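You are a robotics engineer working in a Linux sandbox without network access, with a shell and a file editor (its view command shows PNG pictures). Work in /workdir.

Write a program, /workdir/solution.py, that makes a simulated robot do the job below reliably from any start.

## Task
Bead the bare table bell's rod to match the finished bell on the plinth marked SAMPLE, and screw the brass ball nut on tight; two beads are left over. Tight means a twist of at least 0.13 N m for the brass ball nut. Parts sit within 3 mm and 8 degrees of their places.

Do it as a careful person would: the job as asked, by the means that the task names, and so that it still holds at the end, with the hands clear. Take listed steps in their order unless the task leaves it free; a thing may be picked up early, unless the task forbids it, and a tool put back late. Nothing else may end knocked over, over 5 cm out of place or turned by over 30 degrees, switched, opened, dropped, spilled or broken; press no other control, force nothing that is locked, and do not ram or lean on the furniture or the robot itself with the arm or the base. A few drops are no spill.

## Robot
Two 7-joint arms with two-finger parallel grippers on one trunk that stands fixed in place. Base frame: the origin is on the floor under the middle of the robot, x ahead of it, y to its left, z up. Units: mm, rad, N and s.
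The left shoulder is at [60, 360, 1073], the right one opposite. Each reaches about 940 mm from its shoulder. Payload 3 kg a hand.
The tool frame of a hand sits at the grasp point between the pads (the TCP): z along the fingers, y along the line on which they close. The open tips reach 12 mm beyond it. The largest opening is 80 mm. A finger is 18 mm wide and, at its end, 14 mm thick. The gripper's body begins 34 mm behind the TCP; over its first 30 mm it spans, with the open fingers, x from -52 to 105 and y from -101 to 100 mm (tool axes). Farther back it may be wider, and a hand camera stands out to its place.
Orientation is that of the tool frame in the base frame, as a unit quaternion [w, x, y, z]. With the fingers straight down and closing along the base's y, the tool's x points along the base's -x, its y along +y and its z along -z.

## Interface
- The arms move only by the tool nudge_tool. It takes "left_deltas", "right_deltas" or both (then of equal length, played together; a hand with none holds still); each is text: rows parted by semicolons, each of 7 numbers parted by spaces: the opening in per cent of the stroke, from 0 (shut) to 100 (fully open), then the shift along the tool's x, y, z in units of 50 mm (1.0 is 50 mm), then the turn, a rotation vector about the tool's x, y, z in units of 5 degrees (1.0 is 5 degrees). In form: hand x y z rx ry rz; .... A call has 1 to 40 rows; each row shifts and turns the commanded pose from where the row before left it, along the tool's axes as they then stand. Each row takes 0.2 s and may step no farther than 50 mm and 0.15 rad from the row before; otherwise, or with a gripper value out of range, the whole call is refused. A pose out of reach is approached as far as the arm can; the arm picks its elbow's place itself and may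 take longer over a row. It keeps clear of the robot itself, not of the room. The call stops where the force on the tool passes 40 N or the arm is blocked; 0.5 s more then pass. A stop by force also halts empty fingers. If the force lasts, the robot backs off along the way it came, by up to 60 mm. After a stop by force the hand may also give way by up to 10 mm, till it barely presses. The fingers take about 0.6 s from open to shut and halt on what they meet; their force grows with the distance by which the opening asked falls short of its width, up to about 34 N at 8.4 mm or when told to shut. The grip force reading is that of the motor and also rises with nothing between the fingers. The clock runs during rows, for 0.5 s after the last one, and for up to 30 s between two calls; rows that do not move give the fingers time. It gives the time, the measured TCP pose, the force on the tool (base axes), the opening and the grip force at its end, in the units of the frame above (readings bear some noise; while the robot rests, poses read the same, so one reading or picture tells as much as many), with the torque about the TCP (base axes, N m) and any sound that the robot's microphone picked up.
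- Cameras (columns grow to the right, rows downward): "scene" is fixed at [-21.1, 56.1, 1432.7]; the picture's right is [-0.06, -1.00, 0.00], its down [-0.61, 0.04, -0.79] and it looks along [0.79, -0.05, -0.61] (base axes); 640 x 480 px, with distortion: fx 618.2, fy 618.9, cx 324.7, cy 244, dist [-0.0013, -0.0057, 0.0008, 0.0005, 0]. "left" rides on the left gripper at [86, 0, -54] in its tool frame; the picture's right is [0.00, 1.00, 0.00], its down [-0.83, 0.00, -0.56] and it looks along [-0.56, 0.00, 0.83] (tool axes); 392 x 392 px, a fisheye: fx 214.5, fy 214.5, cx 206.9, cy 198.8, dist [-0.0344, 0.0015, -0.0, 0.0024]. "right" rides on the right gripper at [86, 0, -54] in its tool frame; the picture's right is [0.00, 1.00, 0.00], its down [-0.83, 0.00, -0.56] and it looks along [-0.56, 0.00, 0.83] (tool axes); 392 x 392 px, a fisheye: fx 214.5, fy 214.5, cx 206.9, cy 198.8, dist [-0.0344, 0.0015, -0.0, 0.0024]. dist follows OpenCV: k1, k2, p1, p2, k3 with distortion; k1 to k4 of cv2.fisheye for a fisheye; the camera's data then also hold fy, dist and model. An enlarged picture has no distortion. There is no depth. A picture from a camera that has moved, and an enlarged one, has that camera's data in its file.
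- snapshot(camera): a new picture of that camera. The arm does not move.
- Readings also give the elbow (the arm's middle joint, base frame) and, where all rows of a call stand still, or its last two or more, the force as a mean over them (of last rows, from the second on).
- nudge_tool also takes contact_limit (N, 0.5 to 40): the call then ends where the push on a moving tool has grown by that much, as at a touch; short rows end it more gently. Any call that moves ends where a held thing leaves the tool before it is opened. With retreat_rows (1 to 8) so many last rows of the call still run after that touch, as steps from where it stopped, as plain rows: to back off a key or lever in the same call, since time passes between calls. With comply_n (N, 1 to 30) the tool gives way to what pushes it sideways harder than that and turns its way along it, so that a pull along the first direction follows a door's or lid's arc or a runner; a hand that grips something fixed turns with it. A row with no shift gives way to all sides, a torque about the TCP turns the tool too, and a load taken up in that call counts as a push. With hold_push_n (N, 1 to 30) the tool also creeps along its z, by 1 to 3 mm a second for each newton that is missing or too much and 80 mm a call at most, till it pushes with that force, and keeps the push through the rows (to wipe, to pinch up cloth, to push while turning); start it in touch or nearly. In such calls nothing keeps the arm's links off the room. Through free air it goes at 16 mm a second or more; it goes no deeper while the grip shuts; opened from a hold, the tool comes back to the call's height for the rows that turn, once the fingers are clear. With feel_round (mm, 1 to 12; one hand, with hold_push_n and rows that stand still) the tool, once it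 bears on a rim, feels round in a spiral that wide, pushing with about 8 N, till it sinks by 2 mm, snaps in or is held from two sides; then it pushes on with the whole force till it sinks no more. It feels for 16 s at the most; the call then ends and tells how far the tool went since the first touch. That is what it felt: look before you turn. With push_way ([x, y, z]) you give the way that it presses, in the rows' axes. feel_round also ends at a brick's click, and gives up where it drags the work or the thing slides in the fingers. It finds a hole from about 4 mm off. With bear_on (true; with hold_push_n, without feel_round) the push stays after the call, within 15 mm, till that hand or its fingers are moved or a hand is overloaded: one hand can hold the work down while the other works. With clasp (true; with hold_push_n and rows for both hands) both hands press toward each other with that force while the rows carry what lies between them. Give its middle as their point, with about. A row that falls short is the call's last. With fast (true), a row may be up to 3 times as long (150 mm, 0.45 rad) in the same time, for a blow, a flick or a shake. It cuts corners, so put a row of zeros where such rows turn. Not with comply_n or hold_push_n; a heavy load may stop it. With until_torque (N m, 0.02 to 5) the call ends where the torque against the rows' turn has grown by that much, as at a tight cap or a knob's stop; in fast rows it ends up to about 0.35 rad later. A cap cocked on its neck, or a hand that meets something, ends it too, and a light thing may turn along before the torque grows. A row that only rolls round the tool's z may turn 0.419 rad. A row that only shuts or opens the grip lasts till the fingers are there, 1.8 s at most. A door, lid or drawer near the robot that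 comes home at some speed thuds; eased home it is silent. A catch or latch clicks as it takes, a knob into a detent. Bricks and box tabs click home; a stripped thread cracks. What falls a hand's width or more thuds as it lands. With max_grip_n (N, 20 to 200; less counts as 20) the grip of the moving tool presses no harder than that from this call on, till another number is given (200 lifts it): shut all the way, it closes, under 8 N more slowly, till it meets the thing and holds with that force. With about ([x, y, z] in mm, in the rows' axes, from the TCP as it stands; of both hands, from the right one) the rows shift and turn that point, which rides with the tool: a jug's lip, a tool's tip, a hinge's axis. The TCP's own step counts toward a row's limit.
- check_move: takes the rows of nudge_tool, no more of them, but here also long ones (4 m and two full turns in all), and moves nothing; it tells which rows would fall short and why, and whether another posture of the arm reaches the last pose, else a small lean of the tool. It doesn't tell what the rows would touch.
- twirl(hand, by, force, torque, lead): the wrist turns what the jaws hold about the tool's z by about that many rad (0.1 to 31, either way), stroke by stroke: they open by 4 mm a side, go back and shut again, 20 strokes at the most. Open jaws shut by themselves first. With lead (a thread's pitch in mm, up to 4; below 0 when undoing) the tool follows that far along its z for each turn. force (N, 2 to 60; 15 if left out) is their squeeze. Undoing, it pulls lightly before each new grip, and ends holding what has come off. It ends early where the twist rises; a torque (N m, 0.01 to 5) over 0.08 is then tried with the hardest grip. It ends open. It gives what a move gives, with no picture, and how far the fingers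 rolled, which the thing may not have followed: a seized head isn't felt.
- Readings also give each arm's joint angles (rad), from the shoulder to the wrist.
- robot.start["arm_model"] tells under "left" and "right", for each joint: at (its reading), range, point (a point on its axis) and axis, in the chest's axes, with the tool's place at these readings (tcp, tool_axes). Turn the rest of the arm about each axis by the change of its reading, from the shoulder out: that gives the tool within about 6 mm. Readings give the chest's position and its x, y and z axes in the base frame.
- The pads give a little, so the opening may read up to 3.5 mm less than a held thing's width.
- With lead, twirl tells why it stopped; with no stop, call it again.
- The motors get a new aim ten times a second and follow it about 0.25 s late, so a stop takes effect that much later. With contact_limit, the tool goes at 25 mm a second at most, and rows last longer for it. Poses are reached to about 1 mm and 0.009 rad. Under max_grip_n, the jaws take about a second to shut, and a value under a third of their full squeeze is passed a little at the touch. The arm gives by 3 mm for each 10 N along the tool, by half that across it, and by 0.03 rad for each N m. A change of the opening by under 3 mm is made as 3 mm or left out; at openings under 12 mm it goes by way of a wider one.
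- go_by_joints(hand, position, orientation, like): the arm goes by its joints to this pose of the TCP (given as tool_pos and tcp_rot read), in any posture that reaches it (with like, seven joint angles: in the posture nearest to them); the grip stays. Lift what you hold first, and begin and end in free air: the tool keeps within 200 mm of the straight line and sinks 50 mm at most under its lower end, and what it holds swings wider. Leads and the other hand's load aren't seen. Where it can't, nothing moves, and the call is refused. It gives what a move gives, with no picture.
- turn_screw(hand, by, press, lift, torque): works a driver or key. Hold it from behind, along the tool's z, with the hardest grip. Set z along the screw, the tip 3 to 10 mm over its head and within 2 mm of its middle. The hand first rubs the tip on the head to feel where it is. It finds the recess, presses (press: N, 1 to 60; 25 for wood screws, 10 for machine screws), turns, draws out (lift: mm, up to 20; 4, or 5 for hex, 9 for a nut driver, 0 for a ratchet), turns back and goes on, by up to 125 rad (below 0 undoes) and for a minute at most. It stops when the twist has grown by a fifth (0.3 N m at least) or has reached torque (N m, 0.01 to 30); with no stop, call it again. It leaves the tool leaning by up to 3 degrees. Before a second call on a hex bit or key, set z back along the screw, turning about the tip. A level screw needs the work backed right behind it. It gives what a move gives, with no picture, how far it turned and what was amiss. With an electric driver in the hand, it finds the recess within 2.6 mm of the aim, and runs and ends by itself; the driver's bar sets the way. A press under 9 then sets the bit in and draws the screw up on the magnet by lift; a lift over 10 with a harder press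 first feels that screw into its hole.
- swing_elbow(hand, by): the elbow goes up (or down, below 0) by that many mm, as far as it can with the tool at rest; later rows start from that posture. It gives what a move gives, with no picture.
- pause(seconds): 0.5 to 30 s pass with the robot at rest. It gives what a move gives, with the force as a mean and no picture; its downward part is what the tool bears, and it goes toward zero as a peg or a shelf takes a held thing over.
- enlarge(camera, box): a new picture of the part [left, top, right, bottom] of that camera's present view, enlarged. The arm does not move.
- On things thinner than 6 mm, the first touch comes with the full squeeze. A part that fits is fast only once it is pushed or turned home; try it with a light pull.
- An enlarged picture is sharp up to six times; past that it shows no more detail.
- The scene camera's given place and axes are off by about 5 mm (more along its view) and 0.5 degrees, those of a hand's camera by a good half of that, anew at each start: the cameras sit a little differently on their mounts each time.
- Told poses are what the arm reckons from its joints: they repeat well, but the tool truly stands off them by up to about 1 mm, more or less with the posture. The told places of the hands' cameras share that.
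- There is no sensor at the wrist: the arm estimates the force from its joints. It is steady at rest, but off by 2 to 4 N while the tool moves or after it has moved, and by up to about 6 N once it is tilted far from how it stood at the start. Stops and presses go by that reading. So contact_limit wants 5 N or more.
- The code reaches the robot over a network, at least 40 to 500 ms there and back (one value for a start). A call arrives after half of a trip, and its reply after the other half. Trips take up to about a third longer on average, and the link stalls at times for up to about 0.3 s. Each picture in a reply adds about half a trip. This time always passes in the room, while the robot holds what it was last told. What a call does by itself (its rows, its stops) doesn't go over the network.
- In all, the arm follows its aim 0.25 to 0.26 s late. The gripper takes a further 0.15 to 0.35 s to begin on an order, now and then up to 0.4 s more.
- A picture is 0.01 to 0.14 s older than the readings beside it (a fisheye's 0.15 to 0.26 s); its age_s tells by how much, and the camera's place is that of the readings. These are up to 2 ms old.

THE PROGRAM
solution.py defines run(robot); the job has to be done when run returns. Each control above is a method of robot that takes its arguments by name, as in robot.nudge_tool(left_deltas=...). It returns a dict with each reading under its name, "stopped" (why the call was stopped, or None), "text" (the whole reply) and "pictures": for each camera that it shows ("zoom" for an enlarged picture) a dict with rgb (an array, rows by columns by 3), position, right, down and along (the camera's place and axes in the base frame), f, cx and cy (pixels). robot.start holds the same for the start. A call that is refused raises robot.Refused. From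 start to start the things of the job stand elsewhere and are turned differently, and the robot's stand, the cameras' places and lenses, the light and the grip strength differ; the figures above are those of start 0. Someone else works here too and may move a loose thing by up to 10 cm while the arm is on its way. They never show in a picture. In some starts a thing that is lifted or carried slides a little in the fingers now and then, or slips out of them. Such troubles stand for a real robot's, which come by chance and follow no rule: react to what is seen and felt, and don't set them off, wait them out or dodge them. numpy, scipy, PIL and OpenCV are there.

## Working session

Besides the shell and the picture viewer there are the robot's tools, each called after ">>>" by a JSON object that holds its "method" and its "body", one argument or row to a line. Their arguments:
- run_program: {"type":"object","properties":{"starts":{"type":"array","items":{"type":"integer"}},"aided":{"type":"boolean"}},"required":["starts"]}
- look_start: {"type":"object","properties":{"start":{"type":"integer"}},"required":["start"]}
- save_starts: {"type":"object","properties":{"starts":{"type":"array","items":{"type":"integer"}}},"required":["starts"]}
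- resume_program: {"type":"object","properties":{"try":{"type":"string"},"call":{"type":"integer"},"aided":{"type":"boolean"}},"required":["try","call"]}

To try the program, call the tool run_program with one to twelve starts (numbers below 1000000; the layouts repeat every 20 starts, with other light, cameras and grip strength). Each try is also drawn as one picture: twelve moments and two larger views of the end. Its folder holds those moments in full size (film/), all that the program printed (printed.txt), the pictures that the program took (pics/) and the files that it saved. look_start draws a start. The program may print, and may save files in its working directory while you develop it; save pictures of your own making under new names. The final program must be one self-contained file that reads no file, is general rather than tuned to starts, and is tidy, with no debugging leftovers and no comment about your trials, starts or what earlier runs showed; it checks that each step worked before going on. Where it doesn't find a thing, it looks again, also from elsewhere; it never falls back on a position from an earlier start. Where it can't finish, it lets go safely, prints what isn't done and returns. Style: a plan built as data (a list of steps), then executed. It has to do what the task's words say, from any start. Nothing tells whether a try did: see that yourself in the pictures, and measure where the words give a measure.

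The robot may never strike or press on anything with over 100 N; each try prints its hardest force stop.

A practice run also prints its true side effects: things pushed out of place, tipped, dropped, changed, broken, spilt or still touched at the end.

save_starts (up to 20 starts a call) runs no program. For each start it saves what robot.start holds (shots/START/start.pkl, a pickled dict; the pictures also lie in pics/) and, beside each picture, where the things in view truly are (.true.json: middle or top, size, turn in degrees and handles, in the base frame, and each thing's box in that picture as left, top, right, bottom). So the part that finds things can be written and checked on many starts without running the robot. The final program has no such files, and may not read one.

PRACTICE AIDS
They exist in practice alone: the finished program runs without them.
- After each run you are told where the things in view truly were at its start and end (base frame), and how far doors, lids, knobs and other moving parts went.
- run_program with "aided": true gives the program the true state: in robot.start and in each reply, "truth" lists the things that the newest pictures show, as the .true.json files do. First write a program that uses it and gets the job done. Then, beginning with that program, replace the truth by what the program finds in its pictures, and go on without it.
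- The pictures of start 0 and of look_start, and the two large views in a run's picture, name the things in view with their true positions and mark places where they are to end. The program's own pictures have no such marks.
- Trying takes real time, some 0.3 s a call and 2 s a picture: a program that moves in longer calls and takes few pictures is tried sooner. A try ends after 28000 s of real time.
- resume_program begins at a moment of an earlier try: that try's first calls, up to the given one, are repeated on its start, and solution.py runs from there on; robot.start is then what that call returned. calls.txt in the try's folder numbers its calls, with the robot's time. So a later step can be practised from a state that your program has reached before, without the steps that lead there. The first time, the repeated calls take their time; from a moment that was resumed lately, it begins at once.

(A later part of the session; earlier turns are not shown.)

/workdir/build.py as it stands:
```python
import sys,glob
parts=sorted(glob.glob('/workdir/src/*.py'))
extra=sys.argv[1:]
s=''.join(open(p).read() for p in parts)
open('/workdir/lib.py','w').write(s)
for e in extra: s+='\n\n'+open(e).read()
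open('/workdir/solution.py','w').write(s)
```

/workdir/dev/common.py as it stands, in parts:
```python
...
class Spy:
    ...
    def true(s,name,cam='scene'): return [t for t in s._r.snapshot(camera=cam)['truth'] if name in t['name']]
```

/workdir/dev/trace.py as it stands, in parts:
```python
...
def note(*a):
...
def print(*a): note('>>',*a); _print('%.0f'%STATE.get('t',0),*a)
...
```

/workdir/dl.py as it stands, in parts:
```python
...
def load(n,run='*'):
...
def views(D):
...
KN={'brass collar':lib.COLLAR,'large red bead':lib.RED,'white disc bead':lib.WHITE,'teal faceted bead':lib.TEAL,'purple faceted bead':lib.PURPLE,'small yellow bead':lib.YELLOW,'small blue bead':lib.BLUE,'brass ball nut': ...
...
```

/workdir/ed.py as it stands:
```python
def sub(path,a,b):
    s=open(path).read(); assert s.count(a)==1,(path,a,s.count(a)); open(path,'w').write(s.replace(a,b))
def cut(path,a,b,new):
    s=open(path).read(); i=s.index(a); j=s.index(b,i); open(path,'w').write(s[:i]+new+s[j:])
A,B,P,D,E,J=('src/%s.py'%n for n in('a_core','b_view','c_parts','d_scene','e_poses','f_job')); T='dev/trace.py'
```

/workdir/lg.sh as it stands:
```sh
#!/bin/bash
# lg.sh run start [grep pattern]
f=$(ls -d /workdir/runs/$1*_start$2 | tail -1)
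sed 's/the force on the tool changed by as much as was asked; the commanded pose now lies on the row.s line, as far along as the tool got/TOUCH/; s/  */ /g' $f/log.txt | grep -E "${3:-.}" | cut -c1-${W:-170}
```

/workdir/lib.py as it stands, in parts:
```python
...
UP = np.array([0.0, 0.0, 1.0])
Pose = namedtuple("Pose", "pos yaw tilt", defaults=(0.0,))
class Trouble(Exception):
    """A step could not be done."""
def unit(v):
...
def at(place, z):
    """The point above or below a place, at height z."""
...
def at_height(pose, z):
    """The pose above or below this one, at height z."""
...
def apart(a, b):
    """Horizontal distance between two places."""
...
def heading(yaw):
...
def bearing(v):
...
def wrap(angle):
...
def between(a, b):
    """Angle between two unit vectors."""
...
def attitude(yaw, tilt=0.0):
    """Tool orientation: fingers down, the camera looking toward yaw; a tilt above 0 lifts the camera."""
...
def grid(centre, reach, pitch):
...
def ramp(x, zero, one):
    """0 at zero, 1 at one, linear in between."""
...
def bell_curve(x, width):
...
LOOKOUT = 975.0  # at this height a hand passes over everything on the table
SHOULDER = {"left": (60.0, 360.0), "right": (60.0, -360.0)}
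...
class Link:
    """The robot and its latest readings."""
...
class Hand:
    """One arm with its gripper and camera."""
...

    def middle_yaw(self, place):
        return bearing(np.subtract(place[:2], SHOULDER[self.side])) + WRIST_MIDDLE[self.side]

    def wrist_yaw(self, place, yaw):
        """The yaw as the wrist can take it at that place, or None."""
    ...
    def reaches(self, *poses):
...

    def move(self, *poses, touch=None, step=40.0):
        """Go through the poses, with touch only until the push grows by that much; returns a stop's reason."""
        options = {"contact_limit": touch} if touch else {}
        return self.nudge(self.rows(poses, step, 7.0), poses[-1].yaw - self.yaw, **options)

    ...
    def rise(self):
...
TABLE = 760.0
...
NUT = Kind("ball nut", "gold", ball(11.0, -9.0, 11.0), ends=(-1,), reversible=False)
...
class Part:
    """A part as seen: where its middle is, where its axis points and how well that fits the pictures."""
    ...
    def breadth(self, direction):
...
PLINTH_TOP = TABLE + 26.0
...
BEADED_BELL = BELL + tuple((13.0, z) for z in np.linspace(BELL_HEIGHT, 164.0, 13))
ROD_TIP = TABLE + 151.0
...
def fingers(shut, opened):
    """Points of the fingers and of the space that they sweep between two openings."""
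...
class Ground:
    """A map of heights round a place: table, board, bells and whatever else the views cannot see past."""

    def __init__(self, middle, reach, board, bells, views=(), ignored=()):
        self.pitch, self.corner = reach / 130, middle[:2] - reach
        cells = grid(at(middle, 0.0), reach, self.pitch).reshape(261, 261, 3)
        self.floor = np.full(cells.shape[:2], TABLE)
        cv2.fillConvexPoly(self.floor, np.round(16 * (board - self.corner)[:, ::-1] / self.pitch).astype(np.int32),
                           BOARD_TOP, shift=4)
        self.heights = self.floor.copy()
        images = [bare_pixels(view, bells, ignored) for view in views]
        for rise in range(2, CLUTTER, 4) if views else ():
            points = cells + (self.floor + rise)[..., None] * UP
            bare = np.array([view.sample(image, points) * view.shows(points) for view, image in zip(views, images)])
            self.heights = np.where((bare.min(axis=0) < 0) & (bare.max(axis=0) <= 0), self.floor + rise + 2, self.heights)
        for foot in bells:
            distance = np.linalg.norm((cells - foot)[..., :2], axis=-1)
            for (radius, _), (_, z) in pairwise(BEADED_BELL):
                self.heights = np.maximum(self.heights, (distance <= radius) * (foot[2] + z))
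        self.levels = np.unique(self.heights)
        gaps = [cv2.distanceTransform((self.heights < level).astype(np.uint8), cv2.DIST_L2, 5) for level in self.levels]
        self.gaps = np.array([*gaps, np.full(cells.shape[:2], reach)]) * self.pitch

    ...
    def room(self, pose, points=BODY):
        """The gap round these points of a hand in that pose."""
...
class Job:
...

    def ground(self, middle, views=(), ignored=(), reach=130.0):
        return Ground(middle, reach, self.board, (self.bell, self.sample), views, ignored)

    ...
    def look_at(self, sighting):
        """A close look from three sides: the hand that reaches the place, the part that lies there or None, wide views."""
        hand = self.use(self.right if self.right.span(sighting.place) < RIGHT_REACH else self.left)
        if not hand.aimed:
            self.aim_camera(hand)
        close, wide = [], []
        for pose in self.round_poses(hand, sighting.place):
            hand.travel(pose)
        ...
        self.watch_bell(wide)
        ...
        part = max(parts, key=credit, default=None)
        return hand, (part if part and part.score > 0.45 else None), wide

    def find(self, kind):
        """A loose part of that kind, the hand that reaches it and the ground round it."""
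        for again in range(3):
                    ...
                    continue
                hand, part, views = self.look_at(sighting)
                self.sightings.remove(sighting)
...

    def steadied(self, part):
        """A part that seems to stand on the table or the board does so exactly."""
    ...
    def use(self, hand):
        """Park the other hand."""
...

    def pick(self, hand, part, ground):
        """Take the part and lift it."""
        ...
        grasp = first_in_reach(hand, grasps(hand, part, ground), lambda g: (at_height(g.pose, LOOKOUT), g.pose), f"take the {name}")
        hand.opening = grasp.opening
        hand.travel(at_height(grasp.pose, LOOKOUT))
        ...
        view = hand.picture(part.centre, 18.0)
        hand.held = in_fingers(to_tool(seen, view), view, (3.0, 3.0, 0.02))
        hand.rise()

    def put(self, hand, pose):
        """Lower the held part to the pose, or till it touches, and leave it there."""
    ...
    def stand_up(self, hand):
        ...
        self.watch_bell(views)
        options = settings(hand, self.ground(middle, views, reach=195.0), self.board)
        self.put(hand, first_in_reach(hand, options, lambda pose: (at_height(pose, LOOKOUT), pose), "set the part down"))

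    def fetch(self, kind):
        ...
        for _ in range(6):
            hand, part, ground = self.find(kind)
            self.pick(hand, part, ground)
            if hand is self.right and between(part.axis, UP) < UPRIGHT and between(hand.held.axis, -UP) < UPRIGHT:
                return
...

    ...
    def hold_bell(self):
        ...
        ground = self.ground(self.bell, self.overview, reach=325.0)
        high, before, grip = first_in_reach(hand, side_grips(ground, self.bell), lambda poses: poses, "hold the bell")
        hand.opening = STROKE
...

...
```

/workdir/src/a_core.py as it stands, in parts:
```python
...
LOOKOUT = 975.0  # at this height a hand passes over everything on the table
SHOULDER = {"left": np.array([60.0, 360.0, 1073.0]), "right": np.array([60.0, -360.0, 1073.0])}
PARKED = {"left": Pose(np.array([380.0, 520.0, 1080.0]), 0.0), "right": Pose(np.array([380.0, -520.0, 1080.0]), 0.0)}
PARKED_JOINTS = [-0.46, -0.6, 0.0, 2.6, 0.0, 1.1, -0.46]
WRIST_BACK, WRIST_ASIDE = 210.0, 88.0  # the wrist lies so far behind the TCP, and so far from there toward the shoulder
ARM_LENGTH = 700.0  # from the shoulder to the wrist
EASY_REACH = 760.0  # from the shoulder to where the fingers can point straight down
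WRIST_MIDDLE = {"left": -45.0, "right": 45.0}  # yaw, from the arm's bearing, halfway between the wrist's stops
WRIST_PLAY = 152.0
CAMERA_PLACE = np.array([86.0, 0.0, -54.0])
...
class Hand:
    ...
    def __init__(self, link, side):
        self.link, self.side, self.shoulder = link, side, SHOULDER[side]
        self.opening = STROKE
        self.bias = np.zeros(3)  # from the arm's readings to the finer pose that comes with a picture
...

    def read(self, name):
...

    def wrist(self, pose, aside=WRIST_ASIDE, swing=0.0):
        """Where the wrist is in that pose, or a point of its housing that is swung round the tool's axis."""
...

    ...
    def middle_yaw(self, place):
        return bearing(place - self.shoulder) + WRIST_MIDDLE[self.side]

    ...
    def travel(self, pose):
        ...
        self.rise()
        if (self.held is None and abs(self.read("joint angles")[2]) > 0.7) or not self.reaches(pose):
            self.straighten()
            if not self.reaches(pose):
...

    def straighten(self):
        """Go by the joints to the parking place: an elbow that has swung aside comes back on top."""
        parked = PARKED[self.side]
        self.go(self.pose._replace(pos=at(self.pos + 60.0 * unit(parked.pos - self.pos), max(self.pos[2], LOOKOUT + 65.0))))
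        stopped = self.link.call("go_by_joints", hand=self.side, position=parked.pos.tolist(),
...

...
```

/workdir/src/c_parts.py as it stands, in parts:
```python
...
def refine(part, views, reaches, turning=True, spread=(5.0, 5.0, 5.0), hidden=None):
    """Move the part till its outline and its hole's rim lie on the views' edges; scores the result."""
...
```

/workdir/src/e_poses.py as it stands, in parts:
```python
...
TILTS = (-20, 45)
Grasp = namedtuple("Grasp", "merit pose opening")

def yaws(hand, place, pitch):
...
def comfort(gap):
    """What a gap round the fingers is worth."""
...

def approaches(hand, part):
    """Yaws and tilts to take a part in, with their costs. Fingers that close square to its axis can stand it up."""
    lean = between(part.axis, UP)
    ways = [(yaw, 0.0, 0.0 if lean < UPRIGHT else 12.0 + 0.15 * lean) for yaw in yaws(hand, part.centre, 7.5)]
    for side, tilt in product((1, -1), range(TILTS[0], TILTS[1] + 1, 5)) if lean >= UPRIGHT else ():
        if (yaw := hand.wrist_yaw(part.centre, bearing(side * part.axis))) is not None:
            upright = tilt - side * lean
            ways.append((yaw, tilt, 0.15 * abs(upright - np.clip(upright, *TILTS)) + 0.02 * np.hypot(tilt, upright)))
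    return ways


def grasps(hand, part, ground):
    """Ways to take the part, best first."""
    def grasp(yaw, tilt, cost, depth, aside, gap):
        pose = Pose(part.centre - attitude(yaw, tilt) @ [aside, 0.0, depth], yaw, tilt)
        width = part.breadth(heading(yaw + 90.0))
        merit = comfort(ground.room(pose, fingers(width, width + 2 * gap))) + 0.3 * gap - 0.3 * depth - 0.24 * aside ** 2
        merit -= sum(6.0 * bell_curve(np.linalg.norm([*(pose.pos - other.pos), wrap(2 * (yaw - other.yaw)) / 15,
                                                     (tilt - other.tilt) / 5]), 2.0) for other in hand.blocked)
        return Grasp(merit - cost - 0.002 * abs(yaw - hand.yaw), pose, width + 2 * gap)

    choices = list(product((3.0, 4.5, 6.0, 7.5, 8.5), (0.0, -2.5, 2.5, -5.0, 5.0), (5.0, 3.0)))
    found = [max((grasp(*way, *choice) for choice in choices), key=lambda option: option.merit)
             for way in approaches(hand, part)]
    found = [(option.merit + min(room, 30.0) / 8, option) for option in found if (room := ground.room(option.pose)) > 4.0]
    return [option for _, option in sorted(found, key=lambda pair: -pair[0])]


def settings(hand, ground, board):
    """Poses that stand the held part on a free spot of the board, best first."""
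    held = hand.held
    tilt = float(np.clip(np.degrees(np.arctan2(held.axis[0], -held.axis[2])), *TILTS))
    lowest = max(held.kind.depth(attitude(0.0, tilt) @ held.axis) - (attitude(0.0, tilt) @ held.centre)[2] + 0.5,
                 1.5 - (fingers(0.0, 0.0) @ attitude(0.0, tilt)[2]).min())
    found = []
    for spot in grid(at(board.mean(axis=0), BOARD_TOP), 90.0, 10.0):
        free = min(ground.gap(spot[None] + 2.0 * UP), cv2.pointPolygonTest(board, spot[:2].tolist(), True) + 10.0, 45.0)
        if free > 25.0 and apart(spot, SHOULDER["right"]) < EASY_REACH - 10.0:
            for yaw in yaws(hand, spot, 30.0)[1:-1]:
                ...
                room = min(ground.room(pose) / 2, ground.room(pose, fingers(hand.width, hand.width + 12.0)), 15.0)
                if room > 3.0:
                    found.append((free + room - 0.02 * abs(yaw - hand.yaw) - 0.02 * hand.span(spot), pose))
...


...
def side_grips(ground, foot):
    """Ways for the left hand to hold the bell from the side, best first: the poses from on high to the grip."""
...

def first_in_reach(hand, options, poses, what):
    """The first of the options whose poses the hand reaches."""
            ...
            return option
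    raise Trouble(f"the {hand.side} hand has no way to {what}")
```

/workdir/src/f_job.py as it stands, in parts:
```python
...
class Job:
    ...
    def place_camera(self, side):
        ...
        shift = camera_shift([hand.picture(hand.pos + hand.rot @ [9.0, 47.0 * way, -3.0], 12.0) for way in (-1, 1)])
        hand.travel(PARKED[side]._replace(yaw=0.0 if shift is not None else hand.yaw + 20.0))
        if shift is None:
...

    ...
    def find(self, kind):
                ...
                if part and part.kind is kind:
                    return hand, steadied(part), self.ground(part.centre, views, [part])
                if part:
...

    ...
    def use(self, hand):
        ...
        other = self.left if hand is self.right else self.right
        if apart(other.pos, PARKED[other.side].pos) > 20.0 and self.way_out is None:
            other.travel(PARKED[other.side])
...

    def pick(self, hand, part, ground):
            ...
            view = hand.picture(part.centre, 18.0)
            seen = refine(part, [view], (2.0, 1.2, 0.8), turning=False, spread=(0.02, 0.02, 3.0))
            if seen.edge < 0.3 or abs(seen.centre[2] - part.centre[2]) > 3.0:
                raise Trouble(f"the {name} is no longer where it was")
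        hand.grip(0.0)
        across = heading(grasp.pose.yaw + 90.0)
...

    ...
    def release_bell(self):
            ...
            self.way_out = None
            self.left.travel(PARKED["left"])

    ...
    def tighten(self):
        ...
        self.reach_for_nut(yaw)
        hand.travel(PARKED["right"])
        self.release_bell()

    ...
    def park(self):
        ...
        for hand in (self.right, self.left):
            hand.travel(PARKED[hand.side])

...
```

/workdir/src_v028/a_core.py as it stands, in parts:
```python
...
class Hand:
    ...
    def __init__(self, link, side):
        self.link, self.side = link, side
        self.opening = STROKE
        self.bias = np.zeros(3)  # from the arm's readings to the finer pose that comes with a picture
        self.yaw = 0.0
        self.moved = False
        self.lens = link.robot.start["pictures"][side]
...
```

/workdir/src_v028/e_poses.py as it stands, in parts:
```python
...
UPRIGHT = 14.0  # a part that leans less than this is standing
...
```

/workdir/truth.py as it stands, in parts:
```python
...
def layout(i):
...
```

```bash
cd /workdir && python3 - <<'E'
from ed import *
sub(A,'''WRIST_BACK, WRIST_ASIDE = 210.0, 88.0  # the wrist lies so far behind the TCP, and so far from there toward the shoulder
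''','''WRIST_BACK, WRIST_RADIUS = 210.0, 57.0  # the wrist's housing, as balls that lie so far behind the TCP
WRIST_BALLS = np.array([88.0 * heading(0), *(far * heading(turn) for far in (45.0, 100.0) for turn in range(-80, 81, 20))])
''')
cut(A,'    def wrist(self, pose, aside','    def middle_yaw','''    def wrist(self, pose):
        """The middles of the wrist's balls, which lie to the shoulder's side; the first one is the joint."""
        along = attitude(pose.yaw, pose.tilt)[:, 2]
        back = pose.pos - WRIST_BACK * along
        side = unit(np.cross(along, self.shoulder - back))
        return back + WRIST_BALLS @ [np.cross(side, along), side, along]

    def stretch(self, pose):
        """The longest that the arm gets on its way down to the pose."""
        return max(np.linalg.norm(self.wrist(end)[0] - self.shoulder) for end in (pose, at_height(pose, LOOKOUT)))

''')
sub(D,'''        self.pitch, self.corner = reach / 130, middle[:2] - reach
        cells = grid(at(middle, 0.0), reach, self.pitch).reshape(261, 261, 3)
''','''        self.pitch, self.corner = 2 * reach / (self.CELLS - 1), middle[:2] - reach
        self.tops = (at(bells[0], ROD_TIP), bells[1] + BEADED_BELL[-1][1] * UP)
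        cells = grid(at(middle, 0.0), reach, self.pitch).reshape(self.CELLS, self.CELLS, 3)
''')
sub(D,'''else the views cannot see past."""
''','''else the views cannot see past."""
    CELLS = 401
''')
sub(D,'0, 260)','0, self.CELLS - 1)')
open(D,'a').write('''
    def allows(self, hand, pose):
        """Whether the arm is long enough for that pose, and its wrist and its hand's body are clear in it."""
        balls = hand.wrist(pose)
        gap = min(np.linalg.norm(np.maximum(balls - top + 13.0 * UP, [-np.inf, -np.inf, 0.0]), axis=1).min() for top in self.tops)
        return hand.stretch(pose) < ARM_LENGTH and min(gap - 13.0 - WRIST_RADIUS, self.room(pose)) > 4.0
''')
sub(J,'ignored=(), reach=130.0)','ignored=(), reach=200.0)')
sub(J,'reach=195.0','reach=280.0')
sub(E,'"merit pose opening"','"merit hand pose opening"')
cut(E,'def approaches','def settings','''def approaches(hand, part):
    """Yaws and tilts to take a part in, with their costs. Fingers that close square to its axis can stand it up."""
    lean = between(part.axis, UP)
    extra = 0.0 if lean < UPRIGHT else 12.0 + 0.15 * lean
    ways = [(yaw, 0.0, extra) for yaw in yaws(hand, part.centre, 7.5)]
    ways += [(yaw, tilt, extra + 12.0 + 0.1 * abs(tilt)) for yaw in yaws(hand, part.centre, 15.0) for tilt in (-20, -15, 15, 30)]
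    for side, tilt in product((1, -1), range(TILTS[0], TILTS[1] + 1, 5)) if lean >= UPRIGHT else ():
        if (yaw := hand.wrist_yaw(part.centre, bearing(side * part.axis))) is not None:
            upright = tilt - side * lean
            ways.append((yaw, tilt, 0.15 * abs(upright - np.clip(upright, *TILTS)) + 0.02 * np.hypot(tilt, upright)))
    detour = 0.0 if hand.side == "right" else 8.0 if lean < UPRIGHT else 1.0
    return [(yaw, tilt, cost + detour + 2.0 * ramp(abs(yaw - hand.middle_yaw(part.centre)), 110.0, 150.0))
            for yaw, tilt, cost in ways]


def grasps(hand, part, ground):
    """The best grasp for each approach to the part that has room."""
    def grasp(yaw, tilt, cost, depth, aside, gap):
        rot = attitude(yaw, tilt)
        pos = part.centre - rot @ [aside, 0.0, depth]
        lift = max(part.bottom + 1.3 - pos[2] - (fingers(0.0, 0.0) @ rot[2]).min(), 0.0) / -rot[2, 2]
        pose, depth, width = Pose(pos - lift * rot[:, 2], yaw, tilt), depth + lift, part.breadth(rot[:, 1])
        cost += 0.3 * depth + 6.0 * max(depth - 8.5, 0.0) + 0.24 * aside ** 2 + 0.002 * abs(yaw - hand.yaw)
        cost += sum(6.0 * bell_curve(np.linalg.norm([*(pose.pos - other.pos), wrap(2 * (yaw - other.yaw)) / 15,
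                                                    (tilt - other.tilt) / 5]), 2.0) for other in hand.blocked)
        merit = comfort(ground.room(pose, fingers(width, width + 2 * gap))) + 0.3 * gap - cost
        return Grasp(merit, hand, pose, width + 2 * gap)

    choices = list(product((3.0, 4.5, 6.0, 7.5, 8.5), (0.0, -2.5, 2.5, -5.0, 5.0), (5.0, 3.0)))
    found = [max((grasp(*way, *choice) for choice in choices), key=lambda option: option.merit)
             for way in approaches(hand, part) if ground.allows(hand, Pose(part.centre + 8.5 * UP, *way[:2]))]
    return [option._replace(merit=option.merit + min(ground.room(option.pose), 30.0) / 8)
            for option in found if ground.allows(hand, option.pose)]


''')
sub(E,'if room > 3.0:','if room > 3.0 and ground.allows(hand, pose):')
cut(E,'def first_in_reach','    raise Trouble(f"the {hand.side} hand has no way','''def first_in_reach(options, reached, what):
    """The first of the options that a hand reaches."""
    for option in filter(reached, options[:80]):
        return option
''')
sub(E,'f"the {hand.side} hand has no way to {what}"','f"there is no way to {what}"')
sub(A,'''    def move(self, *poses,''','''    def reaches_down(self, pose):
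        return self.reaches(at_height(pose, LOOKOUT), pose)

    def move(self, *poses,''')
cut(J,'    def pick(self, hand, part, ground):','        hand.opening = grasp.opening','''    def pick(self, part, ground):
        """Take the part and lift it; returns the hand that has it."""
        name = part.kind.name
        options = sorted(grasps(self.right, part, ground) + grasps(self.left, part, ground), key=lambda option: -option.merit)
        grasp = first_in_reach(options, lambda option: option.hand.reaches_down(option.pose), f"take the {name}")
        hand = self.use(grasp.hand)
''')
sub(J,'''(3.0, 3.0, 0.02))
        hand.rise()
''','''(3.0, 3.0, 0.02))
        hand.rise()
        return hand
''')
sub(J,'first_in_reach(hand, options, lambda pose: (at_height(pose, LOOKOUT), pose), "set the part down")','first_in_reach(options, hand.reaches_down, "set the part down")')
sub(J,'first_in_reach(hand, side_grips(ground, self.bell), lambda poses: poses, "hold the bell")','first_in_reach(side_grips(ground, self.bell), lambda poses: hand.reaches(*poses), "hold the bell")')
sub(J,'''            hand, part, ground = self.find(kind)
            self.pick(hand, part, ground)
''','''            part, ground = self.find(kind)
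            hand = self.pick(part, ground)
''')
sub(J,'"""A loose part of that kind, the hand that reaches it and the ground round it."""','"""A loose part of that kind and the ground round it."""')
sub(J,'hand, part, views = self.look_at','part, views = self.look_at')
sub(J,'return hand, steadied(part)','return steadied(part)')
sub(J,'return hand, (part if part and part.score > 0.45 else None), wide','return (part if part and part.score > 0.45 else None), wide')
sub(J,'"""A close look from three sides: the hand that reaches the place, the part that lies there or None, wide views."""','"""A close look from three sides: the part that lies at the place, or None, and wide views."""')
# trace
sub(T,"""                snd=[l""","""                hp=[l for l in z['text'].split('\\n') if 'hardest press' in l]
                if hp and hp!=STATE.get('hp'): STATE['hp']=hp; note('PRESS',hp)
                if k=='go_by_joints': note('joints',kw['hand'],STATE.get('q'+kw['hand']),'->',z[kw['hand']+'_joint angles'],z[kw['hand']+'_tool_pos'])
                for h in('left','right'): STATE['q'+h]=z.get(h+'_joint angles')
                snd=[l""")
E
grep -n "def first_in_reach" -A8 src/e_poses.py; python3 build.py; cat > t_gr.py <<'E'
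"""grasp choices in all layouts, from the truth (no clutter)"""
from truth import layout
from dl import *
from lib import *
import time
class R:
    start={'pictures':{'left':None,'right':None}}
link=Link(R); H=[Hand(link,s) for s in('right','left')]
for i in range(20):
    L=layout(i); g=lambda n:[t for t in L if t['name']==n][0]
    b=g('green bead board'); board=cv2.boxPoints((tuple(b['centre'][:2]),(165,165),b.get('turn',b.get('yaw',0))))
    bells=(at(g('bare table bell')['centre'],TABLE),at(g('finished sample bell')['centre'],PLINTH_TOP)); out=[]
    for t in L:
        if t['name'] in KN and 'purple' not in t['name'] and 'blue' not in t['name']:
            k=KN[t['name']]; c=np.array(t['centre'],float)-(k is NUT)*UP; tl=min(t['tilt'],180-t['tilt'])
            p=steadied(Part(k,c,np.array([np.sin(np.radians(tl)),0,np.cos(np.radians(tl))])))
            t0=time.time(); G=Ground(c,200.,board,bells); O=sorted(grasps(H[0],p,G)+grasps(H[1],p,G),key=lambda o:-o.merit)
            o=O[0]
            if o.merit<8 or o.hand.side=='left' or o.pose.tilt: out.append('%s(%d) %s y%.0f t%d m%.0f d%s'%(k.name.split()[0],tl,o.hand.side[0],o.pose.yaw-o.hand.middle_yaw(c),o.pose.tilt,o.merit,(attitude(o.pose.yaw,o.pose.tilt).T@(p.centre-o.pose.pos))[::2].round(1)))
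    print(i,'%.1fs'%(time.time()-t0),'; '.join(out))
print(b)
E
python3 t_gr.py
```

```text
92:def first_in_reach(options, reached, what):
93-    """The first of the options that a hand reaches."""
94-    for option in filter(reached, options[:80]):
95-        return option
96-    raise Trouble(f"there is no way to {what}")
0 1.0s red(0) l y68 t0 m6 d[0. 3.]
1 1.8s teal(90) r y112 t-15 m7 d[-0.   5.1]Traceback (most recent call last):
  File "/workdir/t_gr.py", line 11, in <module>
    b=g('green bead board'); board=cv2.boxPoints((tuple(b['centre'][:2]),(165,165),b.get('turn',b.get('yaw',0))))
  File "/workdir/t_gr.py", line 10, in <lambda>
    L=layout(i); g=lambda n:[t for t in L if t['name']==n][0]
                            ~~~~~~~~~~~~~~~~~~~~~~~~~~~~~~^^^
IndexError: list index out of range
```

```bash
cd /workdir && cat > truth.py <<'E'
import json,glob,pickle,numpy as np,os
def layout(i):
    T={}
    for f in glob.glob('/workdir/shots/%d/pics/*.true.json'%(i%20)):
        j=json.load(open(f)); j=j if isinstance(j,list) else j.get('things',j)
        for t in j: T[(t['name'],tuple(t['centre']))]=t
    if len(T)<15:
        F=[f for f in glob.glob('/workdir/runs/0[2-9][4-9]_start*/data.pkl') if int(f.split('start')[1].split('/')[0])%20==i%20]
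        if F:
            T={}
            for d in pickle.load(open(F[0],'rb'))[:12]:
                for t in d['truth'] or []:
                    if not any(k[0]==t['name'] and np.linalg.norm(np.subtract(k[1],t['centre']))<5 for k in T): T[(t['name'],tuple(t['centre']))]=t
    return list(T.values())
E
sed -i "s/    b=g('green bead board'); board/    if not all(any(t['name']==n for t in L) for n in('green bead board','bare table bell','finished sample bell')): print(i,'?'); continue\n    b=g('green bead board'); board/" t_gr.py; python3 t_gr.py
```

```text
0 1.0s red(0) l y68 t0 m6 d[0. 3.]
1 1.8s teal(90) r y112 t-15 m7 d[-0.   5.1]
2 ?
3 0.8s brass(0) l y75 t0 m5 d[0.  8.3]; red(11) l y60 t0 m6 d[0. 3.]; white(0) l y52 t0 m5 d[0.  8.3]; ball(0) l y68 t0 m6 d[0.  4.3]
4 1.4s 
5 1.7s red(0) l y68 t0 m6 d[0. 3.]; yellow(73) r y96 t-20 m11 d[0.  6.7]
6 0.8s ball(0) r y-60 t15 m-0 d[0.  6.4]
7 1.6s 
8 1.3s red(0) l y68 t0 m6 d[0. 3.]
9 1.2s red(0) l y60 t0 m6 d[0. 3.]
10 0.8s brass(0) l y90 t0 m5 d[0.  8.3]; red(0) l y60 t0 m6 d[0. 3.]
11 0.8s red(0) l y52 t0 m6 d[0. 3.]; teal(0) l y60 t0 m6 d[0.  3.3]; white(48) r y106 t10 m-0 d[-5.   4.1]
12 0.2s red(0) l y68 t0 m6 d[0. 3.]; teal(0) r y-75 t-15 m0 d[0.  5.4]; white(55) r y-30 t0 m-37 d[0.  7.5]; ball(0) r y-90 t-15 m-2 d[-0.   6.4]
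13 0.3s brass(30) r y8 t0 m-14 d[-5.   3.5]; red(0) l y52 t0 m6 d[0. 3.]; white(0) l y-15 t0 m5 d[0.  8.3]; yellow(61) r y86 t-15 m9 d[0. 6.]; ball(0) r y-45 t15 m-0 d[-0.   6.4]
14 ?
15 ?
16 1.8s brass(0) l y52 t0 m5 d[0.  8.3]; red(0) l y60 t0 m6 d[0. 3.]; teal(0) l y68 t0 m6 d[0.  3.3]
17 0.4s red(0) l y60 t0 m6 d[0. 3.]
18 ?
19 1.9s white(0) l y-60 t0 m3 d[0.  8.3]
{'name': 'green bead board', 'centre': [525.0, -55.0, 764.0], 'size': [165.0, 165.0, 8.0], 'yaw': -90.0, 'tilt': 0, 'foot_top_z': [760.0, 768.0], 'box': [129, 166, 203, 225]}
```

```bash
cd /workdir && sed -i 's/if len(T)<15:/if len({k[0] for k in T})<14 or len(T)<16:/' truth.py && cat > t_w.py <<'E'
from truth import layout
from dl import *
from lib import *
for i in range(20):
    L=layout(i); S=[t for t in L if t['name']=='finished sample bell']
    if not S: print(i,'?'); continue
    for t in L:
        if t['name'] in KN:
            c=np.array(t['centre'],float); inw=unit(at(SHOULDER['right']-c,0)); left=np.cross(inw,UP); d=np.array(S[0]['centre'])-c
            if np.hypot(*d[:2])<175: print(i,t['name'],c,'inward %.0f left %.0f'%(d@inw,d@left), 'Lspan %.0f'%apart(c,SHOULDER['left']))
E
python3 t_w.py; ls runs/029_start22 runs/029_start22/film runs/030_start22/pics runs/028_start22/film; W=200 ./lg.sh 028 22 'first_in|STOP' | head -8
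```

```text
2 brass collar [ 537. -193.  765.] inward 65 left -75 Lspan 730
3 brass collar [492. -73. 765.] inward 1 left -126 Lspan 612
4 brass ball nut [ 504. -246.  770.] inward -103 left -89 Lspan 751
6 brass ball nut [ 655. -178.  770.] inward 125 left -89 Lspan 802
9 brass ball nut [478. -47. 770.] inward 5 left -164 Lspan 583
10 brass collar [ 489. -127.  765.] inward -29 left -125 Lspan 649
12 brass ball nut [ 645. -214.  770.] inward 1 left -87 Lspan 820
13 brass ball nut [626. -34. 770.] inward 75 left -68 Lspan 690
14 brass ball nut [ 377. -169.  770.] inward -95 left -116 Lspan 617
17 brass ball nut [ 741. -159.  770.] inward 133 left -94 Lspan 856
19 white disc bead [ 580. -207.  765.] inward 64 left -119 Lspan 769
runs/028_start22/film:
00_0s.png
01_41s.png
02_82s.png
03_135s.png
04_196s.png
05_288s.png
06_396s.png
07_559s.png
08_730s.png
09_898s.png
10_1053s.png
11_1234s.png

runs/029_start22:
calls.txt
film
film.png
pics
printed.txt
solution.py

runs/029_start22/film:
00_0s.png
01_14s.png
02_25s.png
03_41s.png
04_56s.png
05_69s.png
06_82s.png
07_93s.png
08_104s.png
09_117s.png
10_135s.png
11_138s.png
 122.6 #36 first_in_reach <pick [8.87, P([ 537.3 -192.07 773.5 ] y214 t0), 32.00] 
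 138.1 #37 STOP nudge_tool stopped in row 8 (right hand): the arm was blocked (hand on something outside); the commanded pose is now the measured one [539.4, -192.3, 788.6] [379.9, 520.6, 1078.5] [0.7
 154.8 #43 first_in_reach <pick [8.92, P([ 537.43 -192.22 773.5 ] y-63 t0), 32.00] 
 169.2 #44 STOP nudge_tool stopped in row 10 (right hand): the arm was blocked (hand on something outside); the commanded pose is now the measured one [542.0, -193.2, 783.9] [380.2, 520.6, 1078.5] [0.
 185.0 #50 first_in_reach <pick [4.78, P([ 535.18 -193.55 773.5 ] y214 t0), 32.00] 
 199.8 #51 STOP nudge_tool stopped in row 9 (right hand): the arm was blocked; the commanded pose is now the measured one [535.3, -192.7, 778.7] [380.2, 520.5, 1078.5] [1.1, 0.5, -0.5] [-0.2, -0.3, 0.
 216.4 #57 first_in_reach <pick [3.91, P([ 539.46 -190.83 773.5 ] y214 t0), 32.00] 
 239.0 #58 STOP nudge_tool stopped in row 1 (right hand): the arm was blocked (hand on something outside); the commanded pose is now the measured one [541.1, -190.4, 776.1] [380.2, 520.8, 1078.7] [0.2ls: cannot access 'runs/030_start22/pics': No such file or directory
```

```bash
cd /workdir && python3 mont.py v/m.png 3 640 shots/6/pics/000_scene.png runs/028_start22/film/02_82s.png runs/028_start22/film/03_135s.png runs/029_start22/film/01_14s.png runs/029_start22/film/06_82s.png shots/0/pics/000_scene.png
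```

```text
(no output)
```

View /workdir/v/m.png

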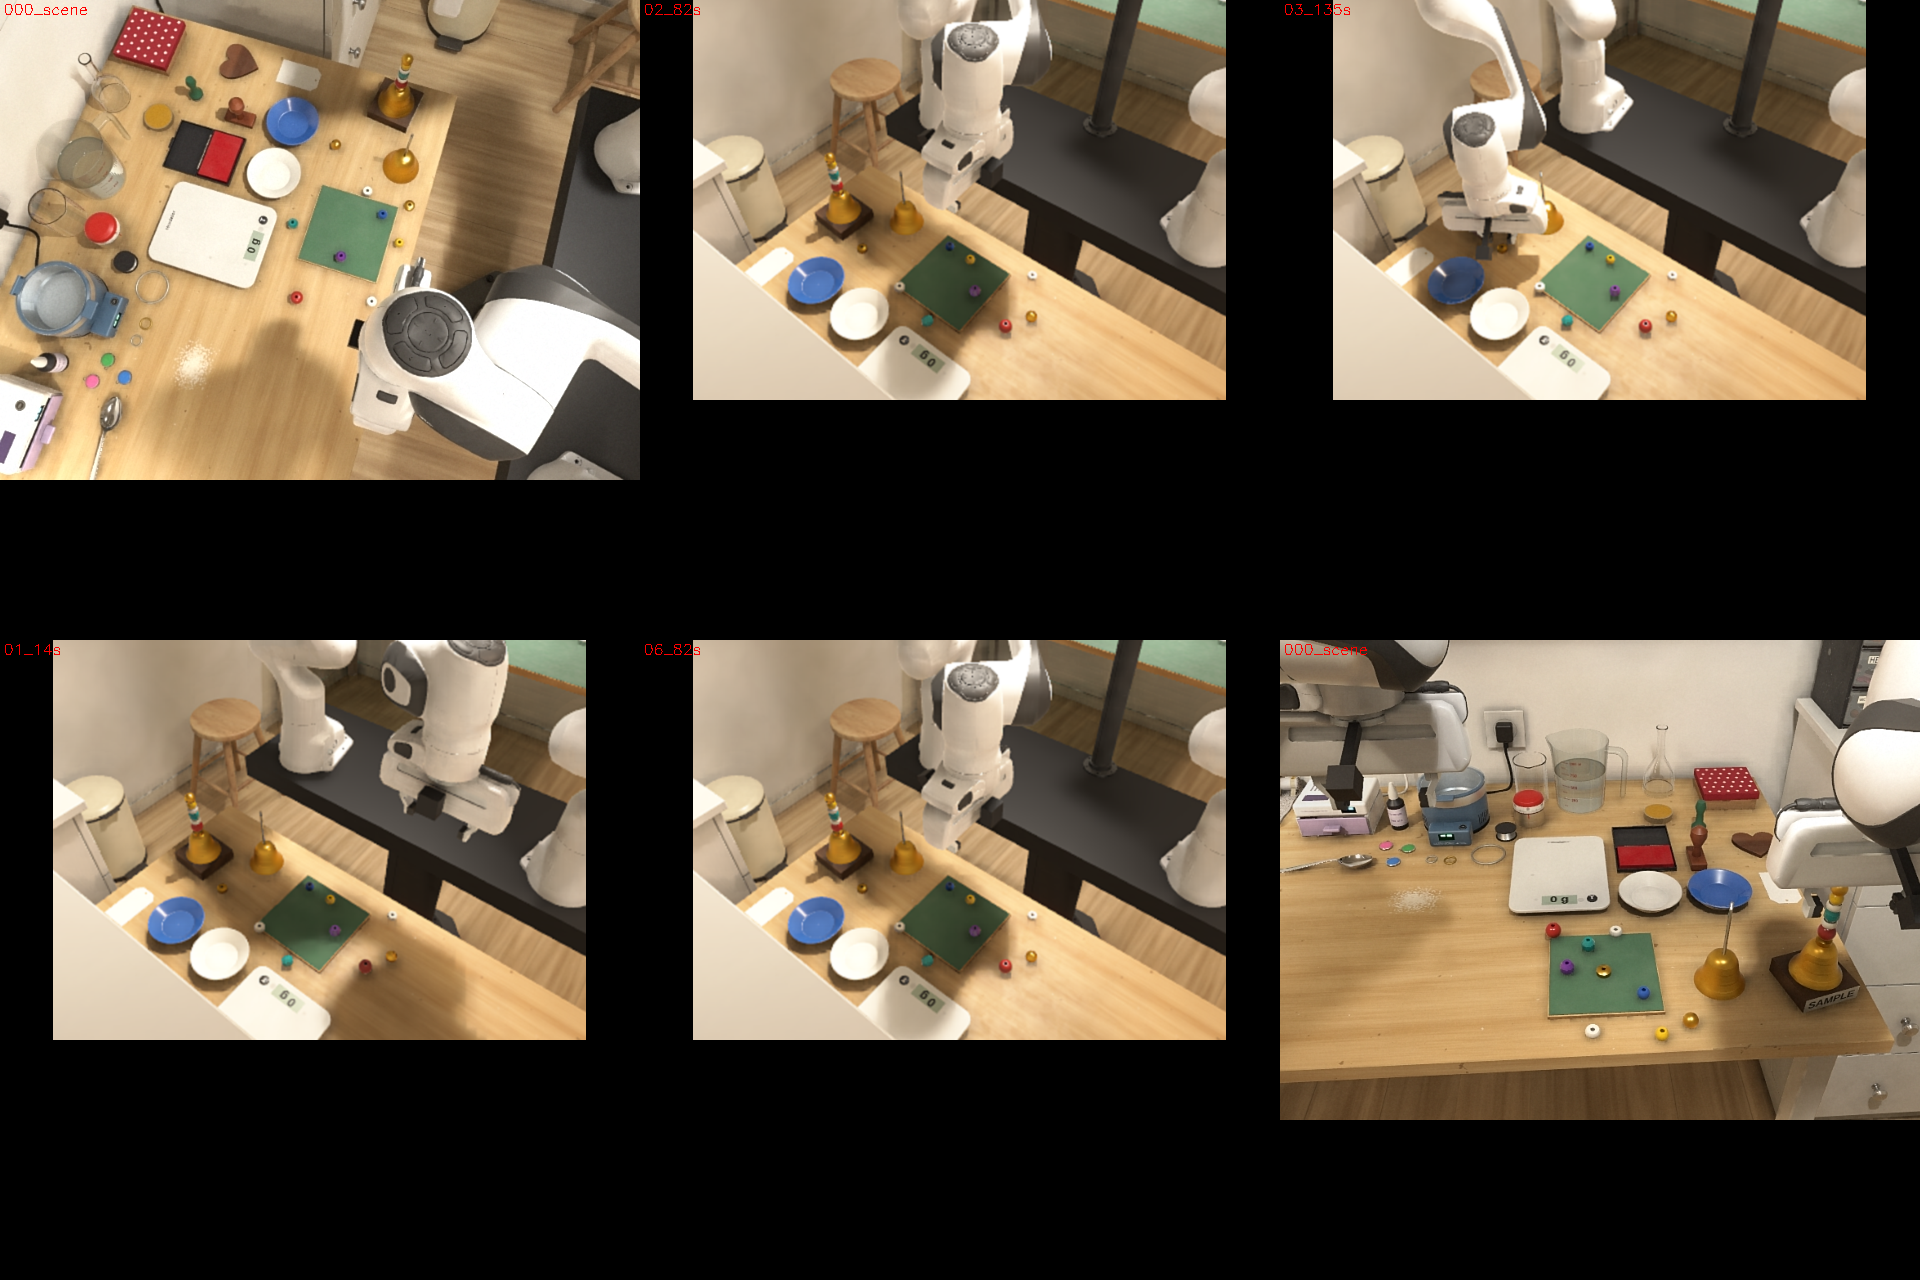

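```bash
cd /workdir && python3 - <<'E'
from ed import *
cut(A,'SHOULDER = {','WRIST_PLAY','''SHOULDER = np.array([60.0, -360.0, 1073.0])  # this and what follows is of the right arm; the left is its mirror image
PARKING = np.array([380.0, -520.0, 1080.0])
PARKED_JOINTS = [-0.46, -0.6, 0.0, 2.6, 0.0, 1.1, -0.46]
ARM_LENGTH = 700.0  # from the shoulder to the wrist
EASY_REACH = 760.0  # from the shoulder to where the fingers can point straight down
WRIST_BACK, WRIST_RADIUS = 210.0, 57.0  # the wrist's housing, as balls that lie so far behind the TCP,
WRIST_BALLS = [[88, 0, 0], [88, -35, 0], [88, 45, 0], [88, 85, 0], [45, -15, 0], [0, 0, 0]]  # toward shoulder and trunk
WRIST_MIDDLE = 45.0  # yaw, from the arm's bearing, halfway between the wrist's stops
''')
sub(A,'        self.link, self.side, self.shoulder = link, side, SHOULDER[side]\n','''        self.link, self.side = link, side
        self.mirror = 1.0 if side == "right" else -1.0
        self.shoulder = SHOULDER * [1.0, self.mirror, 1.0]
        self.parked = Pose(PARKING * [1.0, self.mirror, 1.0], 0.0)
''')
sub(A,'WRIST_MIDDLE[self.side]','self.mirror * WRIST_MIDDLE')
cut(A,'    def wrist(self, pose):','    def stretch','''    def strain(self, pose):
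        """From 0 to 1 as the yaw nears the wrist's stops, where the elbow begins to swing aside."""
        return ramp(abs(pose.yaw - self.middle_yaw(pose.pos)), 105.0, 150.0)

    def wrist(self, pose):
        """Where the middles of the wrist's balls may be in that pose; the first one is the joint."""
        along = attitude(pose.yaw, pose.tilt)[:, 2]
        back = pose.pos - WRIST_BACK * along
        side = unit(np.cross(along, self.shoulder - back))
        swings = np.outer([0.0, -1.0, 1.0], UP) * (15.0 + 25.0 * self.strain(pose))
        balls = np.concatenate(WRIST_BALLS @ Rotation.from_rotvec(swings, degrees=True).as_matrix())
        return back + balls @ [np.cross(side, along), self.mirror * side, along]

''')
sub(A,'''        if (self.held is None and abs(self.read("joint angles")[2]) > 0.7) or not self.reaches(pose):
''','''        aside = np.cross(heading(bearing(self.pos - self.shoulder)), self.read("elbow") - self.shoulder)[2]
        if (self.held is None and abs(aside) > 80.0) or not self.reaches(pose):
''')
sub(A,'        parked = PARKED[self.side]\n','        parked = self.parked\n')
s=open(J).read()
s=s.replace('PARKED[side]','hand.parked').replace('PARKED[other.side]','other.parked').replace('PARKED["left"]','self.left.parked').replace('PARKED["right"]','hand.parked').replace('PARKED[hand.side]','hand.parked')
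open(J,'w').write(s)
sub(E,'SHOULDER["right"]','SHOULDER')
sub(E,'''    return [(yaw, tilt, cost + detour + 2.0 * ramp(abs(yaw - hand.middle_yaw(part.centre)), 110.0, 150.0))
            for yaw, tilt, cost in ways]''','''    return [(yaw, tilt, cost + detour + 2.0 * hand.strain(Pose(part.centre, yaw))) for yaw, tilt, cost in ways]''')
E
grep -n "PARKED\b\|SHOULDER\[" src/*.py; python3 build.py; python3 t_gr.py | head -20
```

```text
0 1.1s red(0) l y68 t0 m6 d[0. 3.]
1 1.8s teal(90) r y112 t-15 m7 d[-0.   5.1]
2 ?
3 0.8s red(11) l y60 t0 m6 d[0. 3.]; white(0) l y52 t0 m5 d[0.  8.3]; ball(0) l y68 t0 m6 d[0.  4.3]
4 1.3s 
5 1.8s red(0) l y68 t0 m6 d[0. 3.]; yellow(73) r y96 t-20 m11 d[0.  6.7]
6 0.8s 
7 1.7s 
8 1.4s red(0) l y68 t0 m6 d[0. 3.]
9 1.4s red(0) l y60 t0 m6 d[0. 3.]
10 0.8s red(0) l y60 t0 m6 d[0. 3.]
11 0.9s red(0) l y52 t0 m6 d[0. 3.]; teal(0) l y60 t0 m6 d[0.  3.3]; white(48) r y106 t10 m-1 d[-5.   4.1]
12 0.3s red(0) l y68 t0 m6 d[0. 3.]; teal(0) r y-75 t-15 m0 d[0.  5.4]; white(55) r y-30 t0 m-37 d[0.  7.5]
13 0.4s brass(30) r y8 t0 m-14 d[-5.   3.5]; red(0) l y52 t0 m6 d[0. 3.]; white(0) l y-15 t0 m5 d[0.  8.3]; yellow(61) r y86 t-15 m9 d[0. 6.]; ball(0) l y-68 t0 m4 d[0.  4.3]
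14 ?
15 ?
16 2.0s brass(0) l y52 t0 m5 d[0.  8.3]; red(0) l y60 t0 m6 d[0. 3.]; teal(0) l y68 t0 m6 d[0.  3.3]
17 0.4s red(0) l y60 t0 m6 d[0. 3.]
18 ?
19 1.9s 
```

```bash
cd /workdir && python3 - <<'E'
from ed import *
sub(E,'part.bottom + 1.3','part.bottom + 1.5')
sub(J,'''            seen = refine(part, [view], (2.0, 1.2, 0.8), turning=False, spread=(0.02, 0.02, 3.0))
            if seen.edge < 0.3 or abs(seen.centre[2] - part.centre[2]) > 3.0:
                raise Trouble(f"the {name} is no longer where it was")
''','''            seen = refine(part, [view], (2.5, 2.0, 1.2, 0.8), turning=False, spread=(3.0, 3.0, 0.02))
            if seen.edge < 0.35 or apart(seen.centre, part.centre) > 3.5:
                raise Trouble(f"the {name} is no longer where it was")
        seen = refine(part, [view], (2.0, 1.2, 0.8), turning=False, spread=(0.02, 0.02, 3.0))
''')
E
python3 build.py dev/trace.py && timeout 300 python3 t_fit.py
```

```text
brass collar n16 dz 1.2 sd 0.8 max 2.9 xy max 2.1 | lean err max 6 | edge min 0.69 hole min 0.12 margin min 0.20
red bead     n21 dz -1.0 sd 0.7 max 2.3 xy max 1.9 | lean err max 3 | edge min 0.61 hole min 0.22 margin min 0.90
white disc   n25 dz -0.6 sd 0.7 max 2.8 xy max 1.6 | lean err max 1 | edge min 0.79 hole min 0.19 margin min 1.10
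teal bead    n15 dz -0.3 sd 0.6 max 1.9 xy max 2.5 | lean err max 5 | edge min 0.61 hole min 0.04 margin min 0.65
yellow bead  n18 dz 0.1 sd 0.9 max 1.8 xy max 2.0 | lean err max 7 | edge min 0.75 hole min 0.07 margin min 0.55
ball nut     n16 dz -0.9 sd 0.8 max 2.0 xy max 2.1 | lean err max 0 | edge min 0.70 hole min 0.00 margin min 0.18
flip [ 0.1   0.08 -0.03  0.08  0.08  0.08  0.12  0.06  0.05  0.1   0.08  0.08  0.08  0.13  0.03]
```

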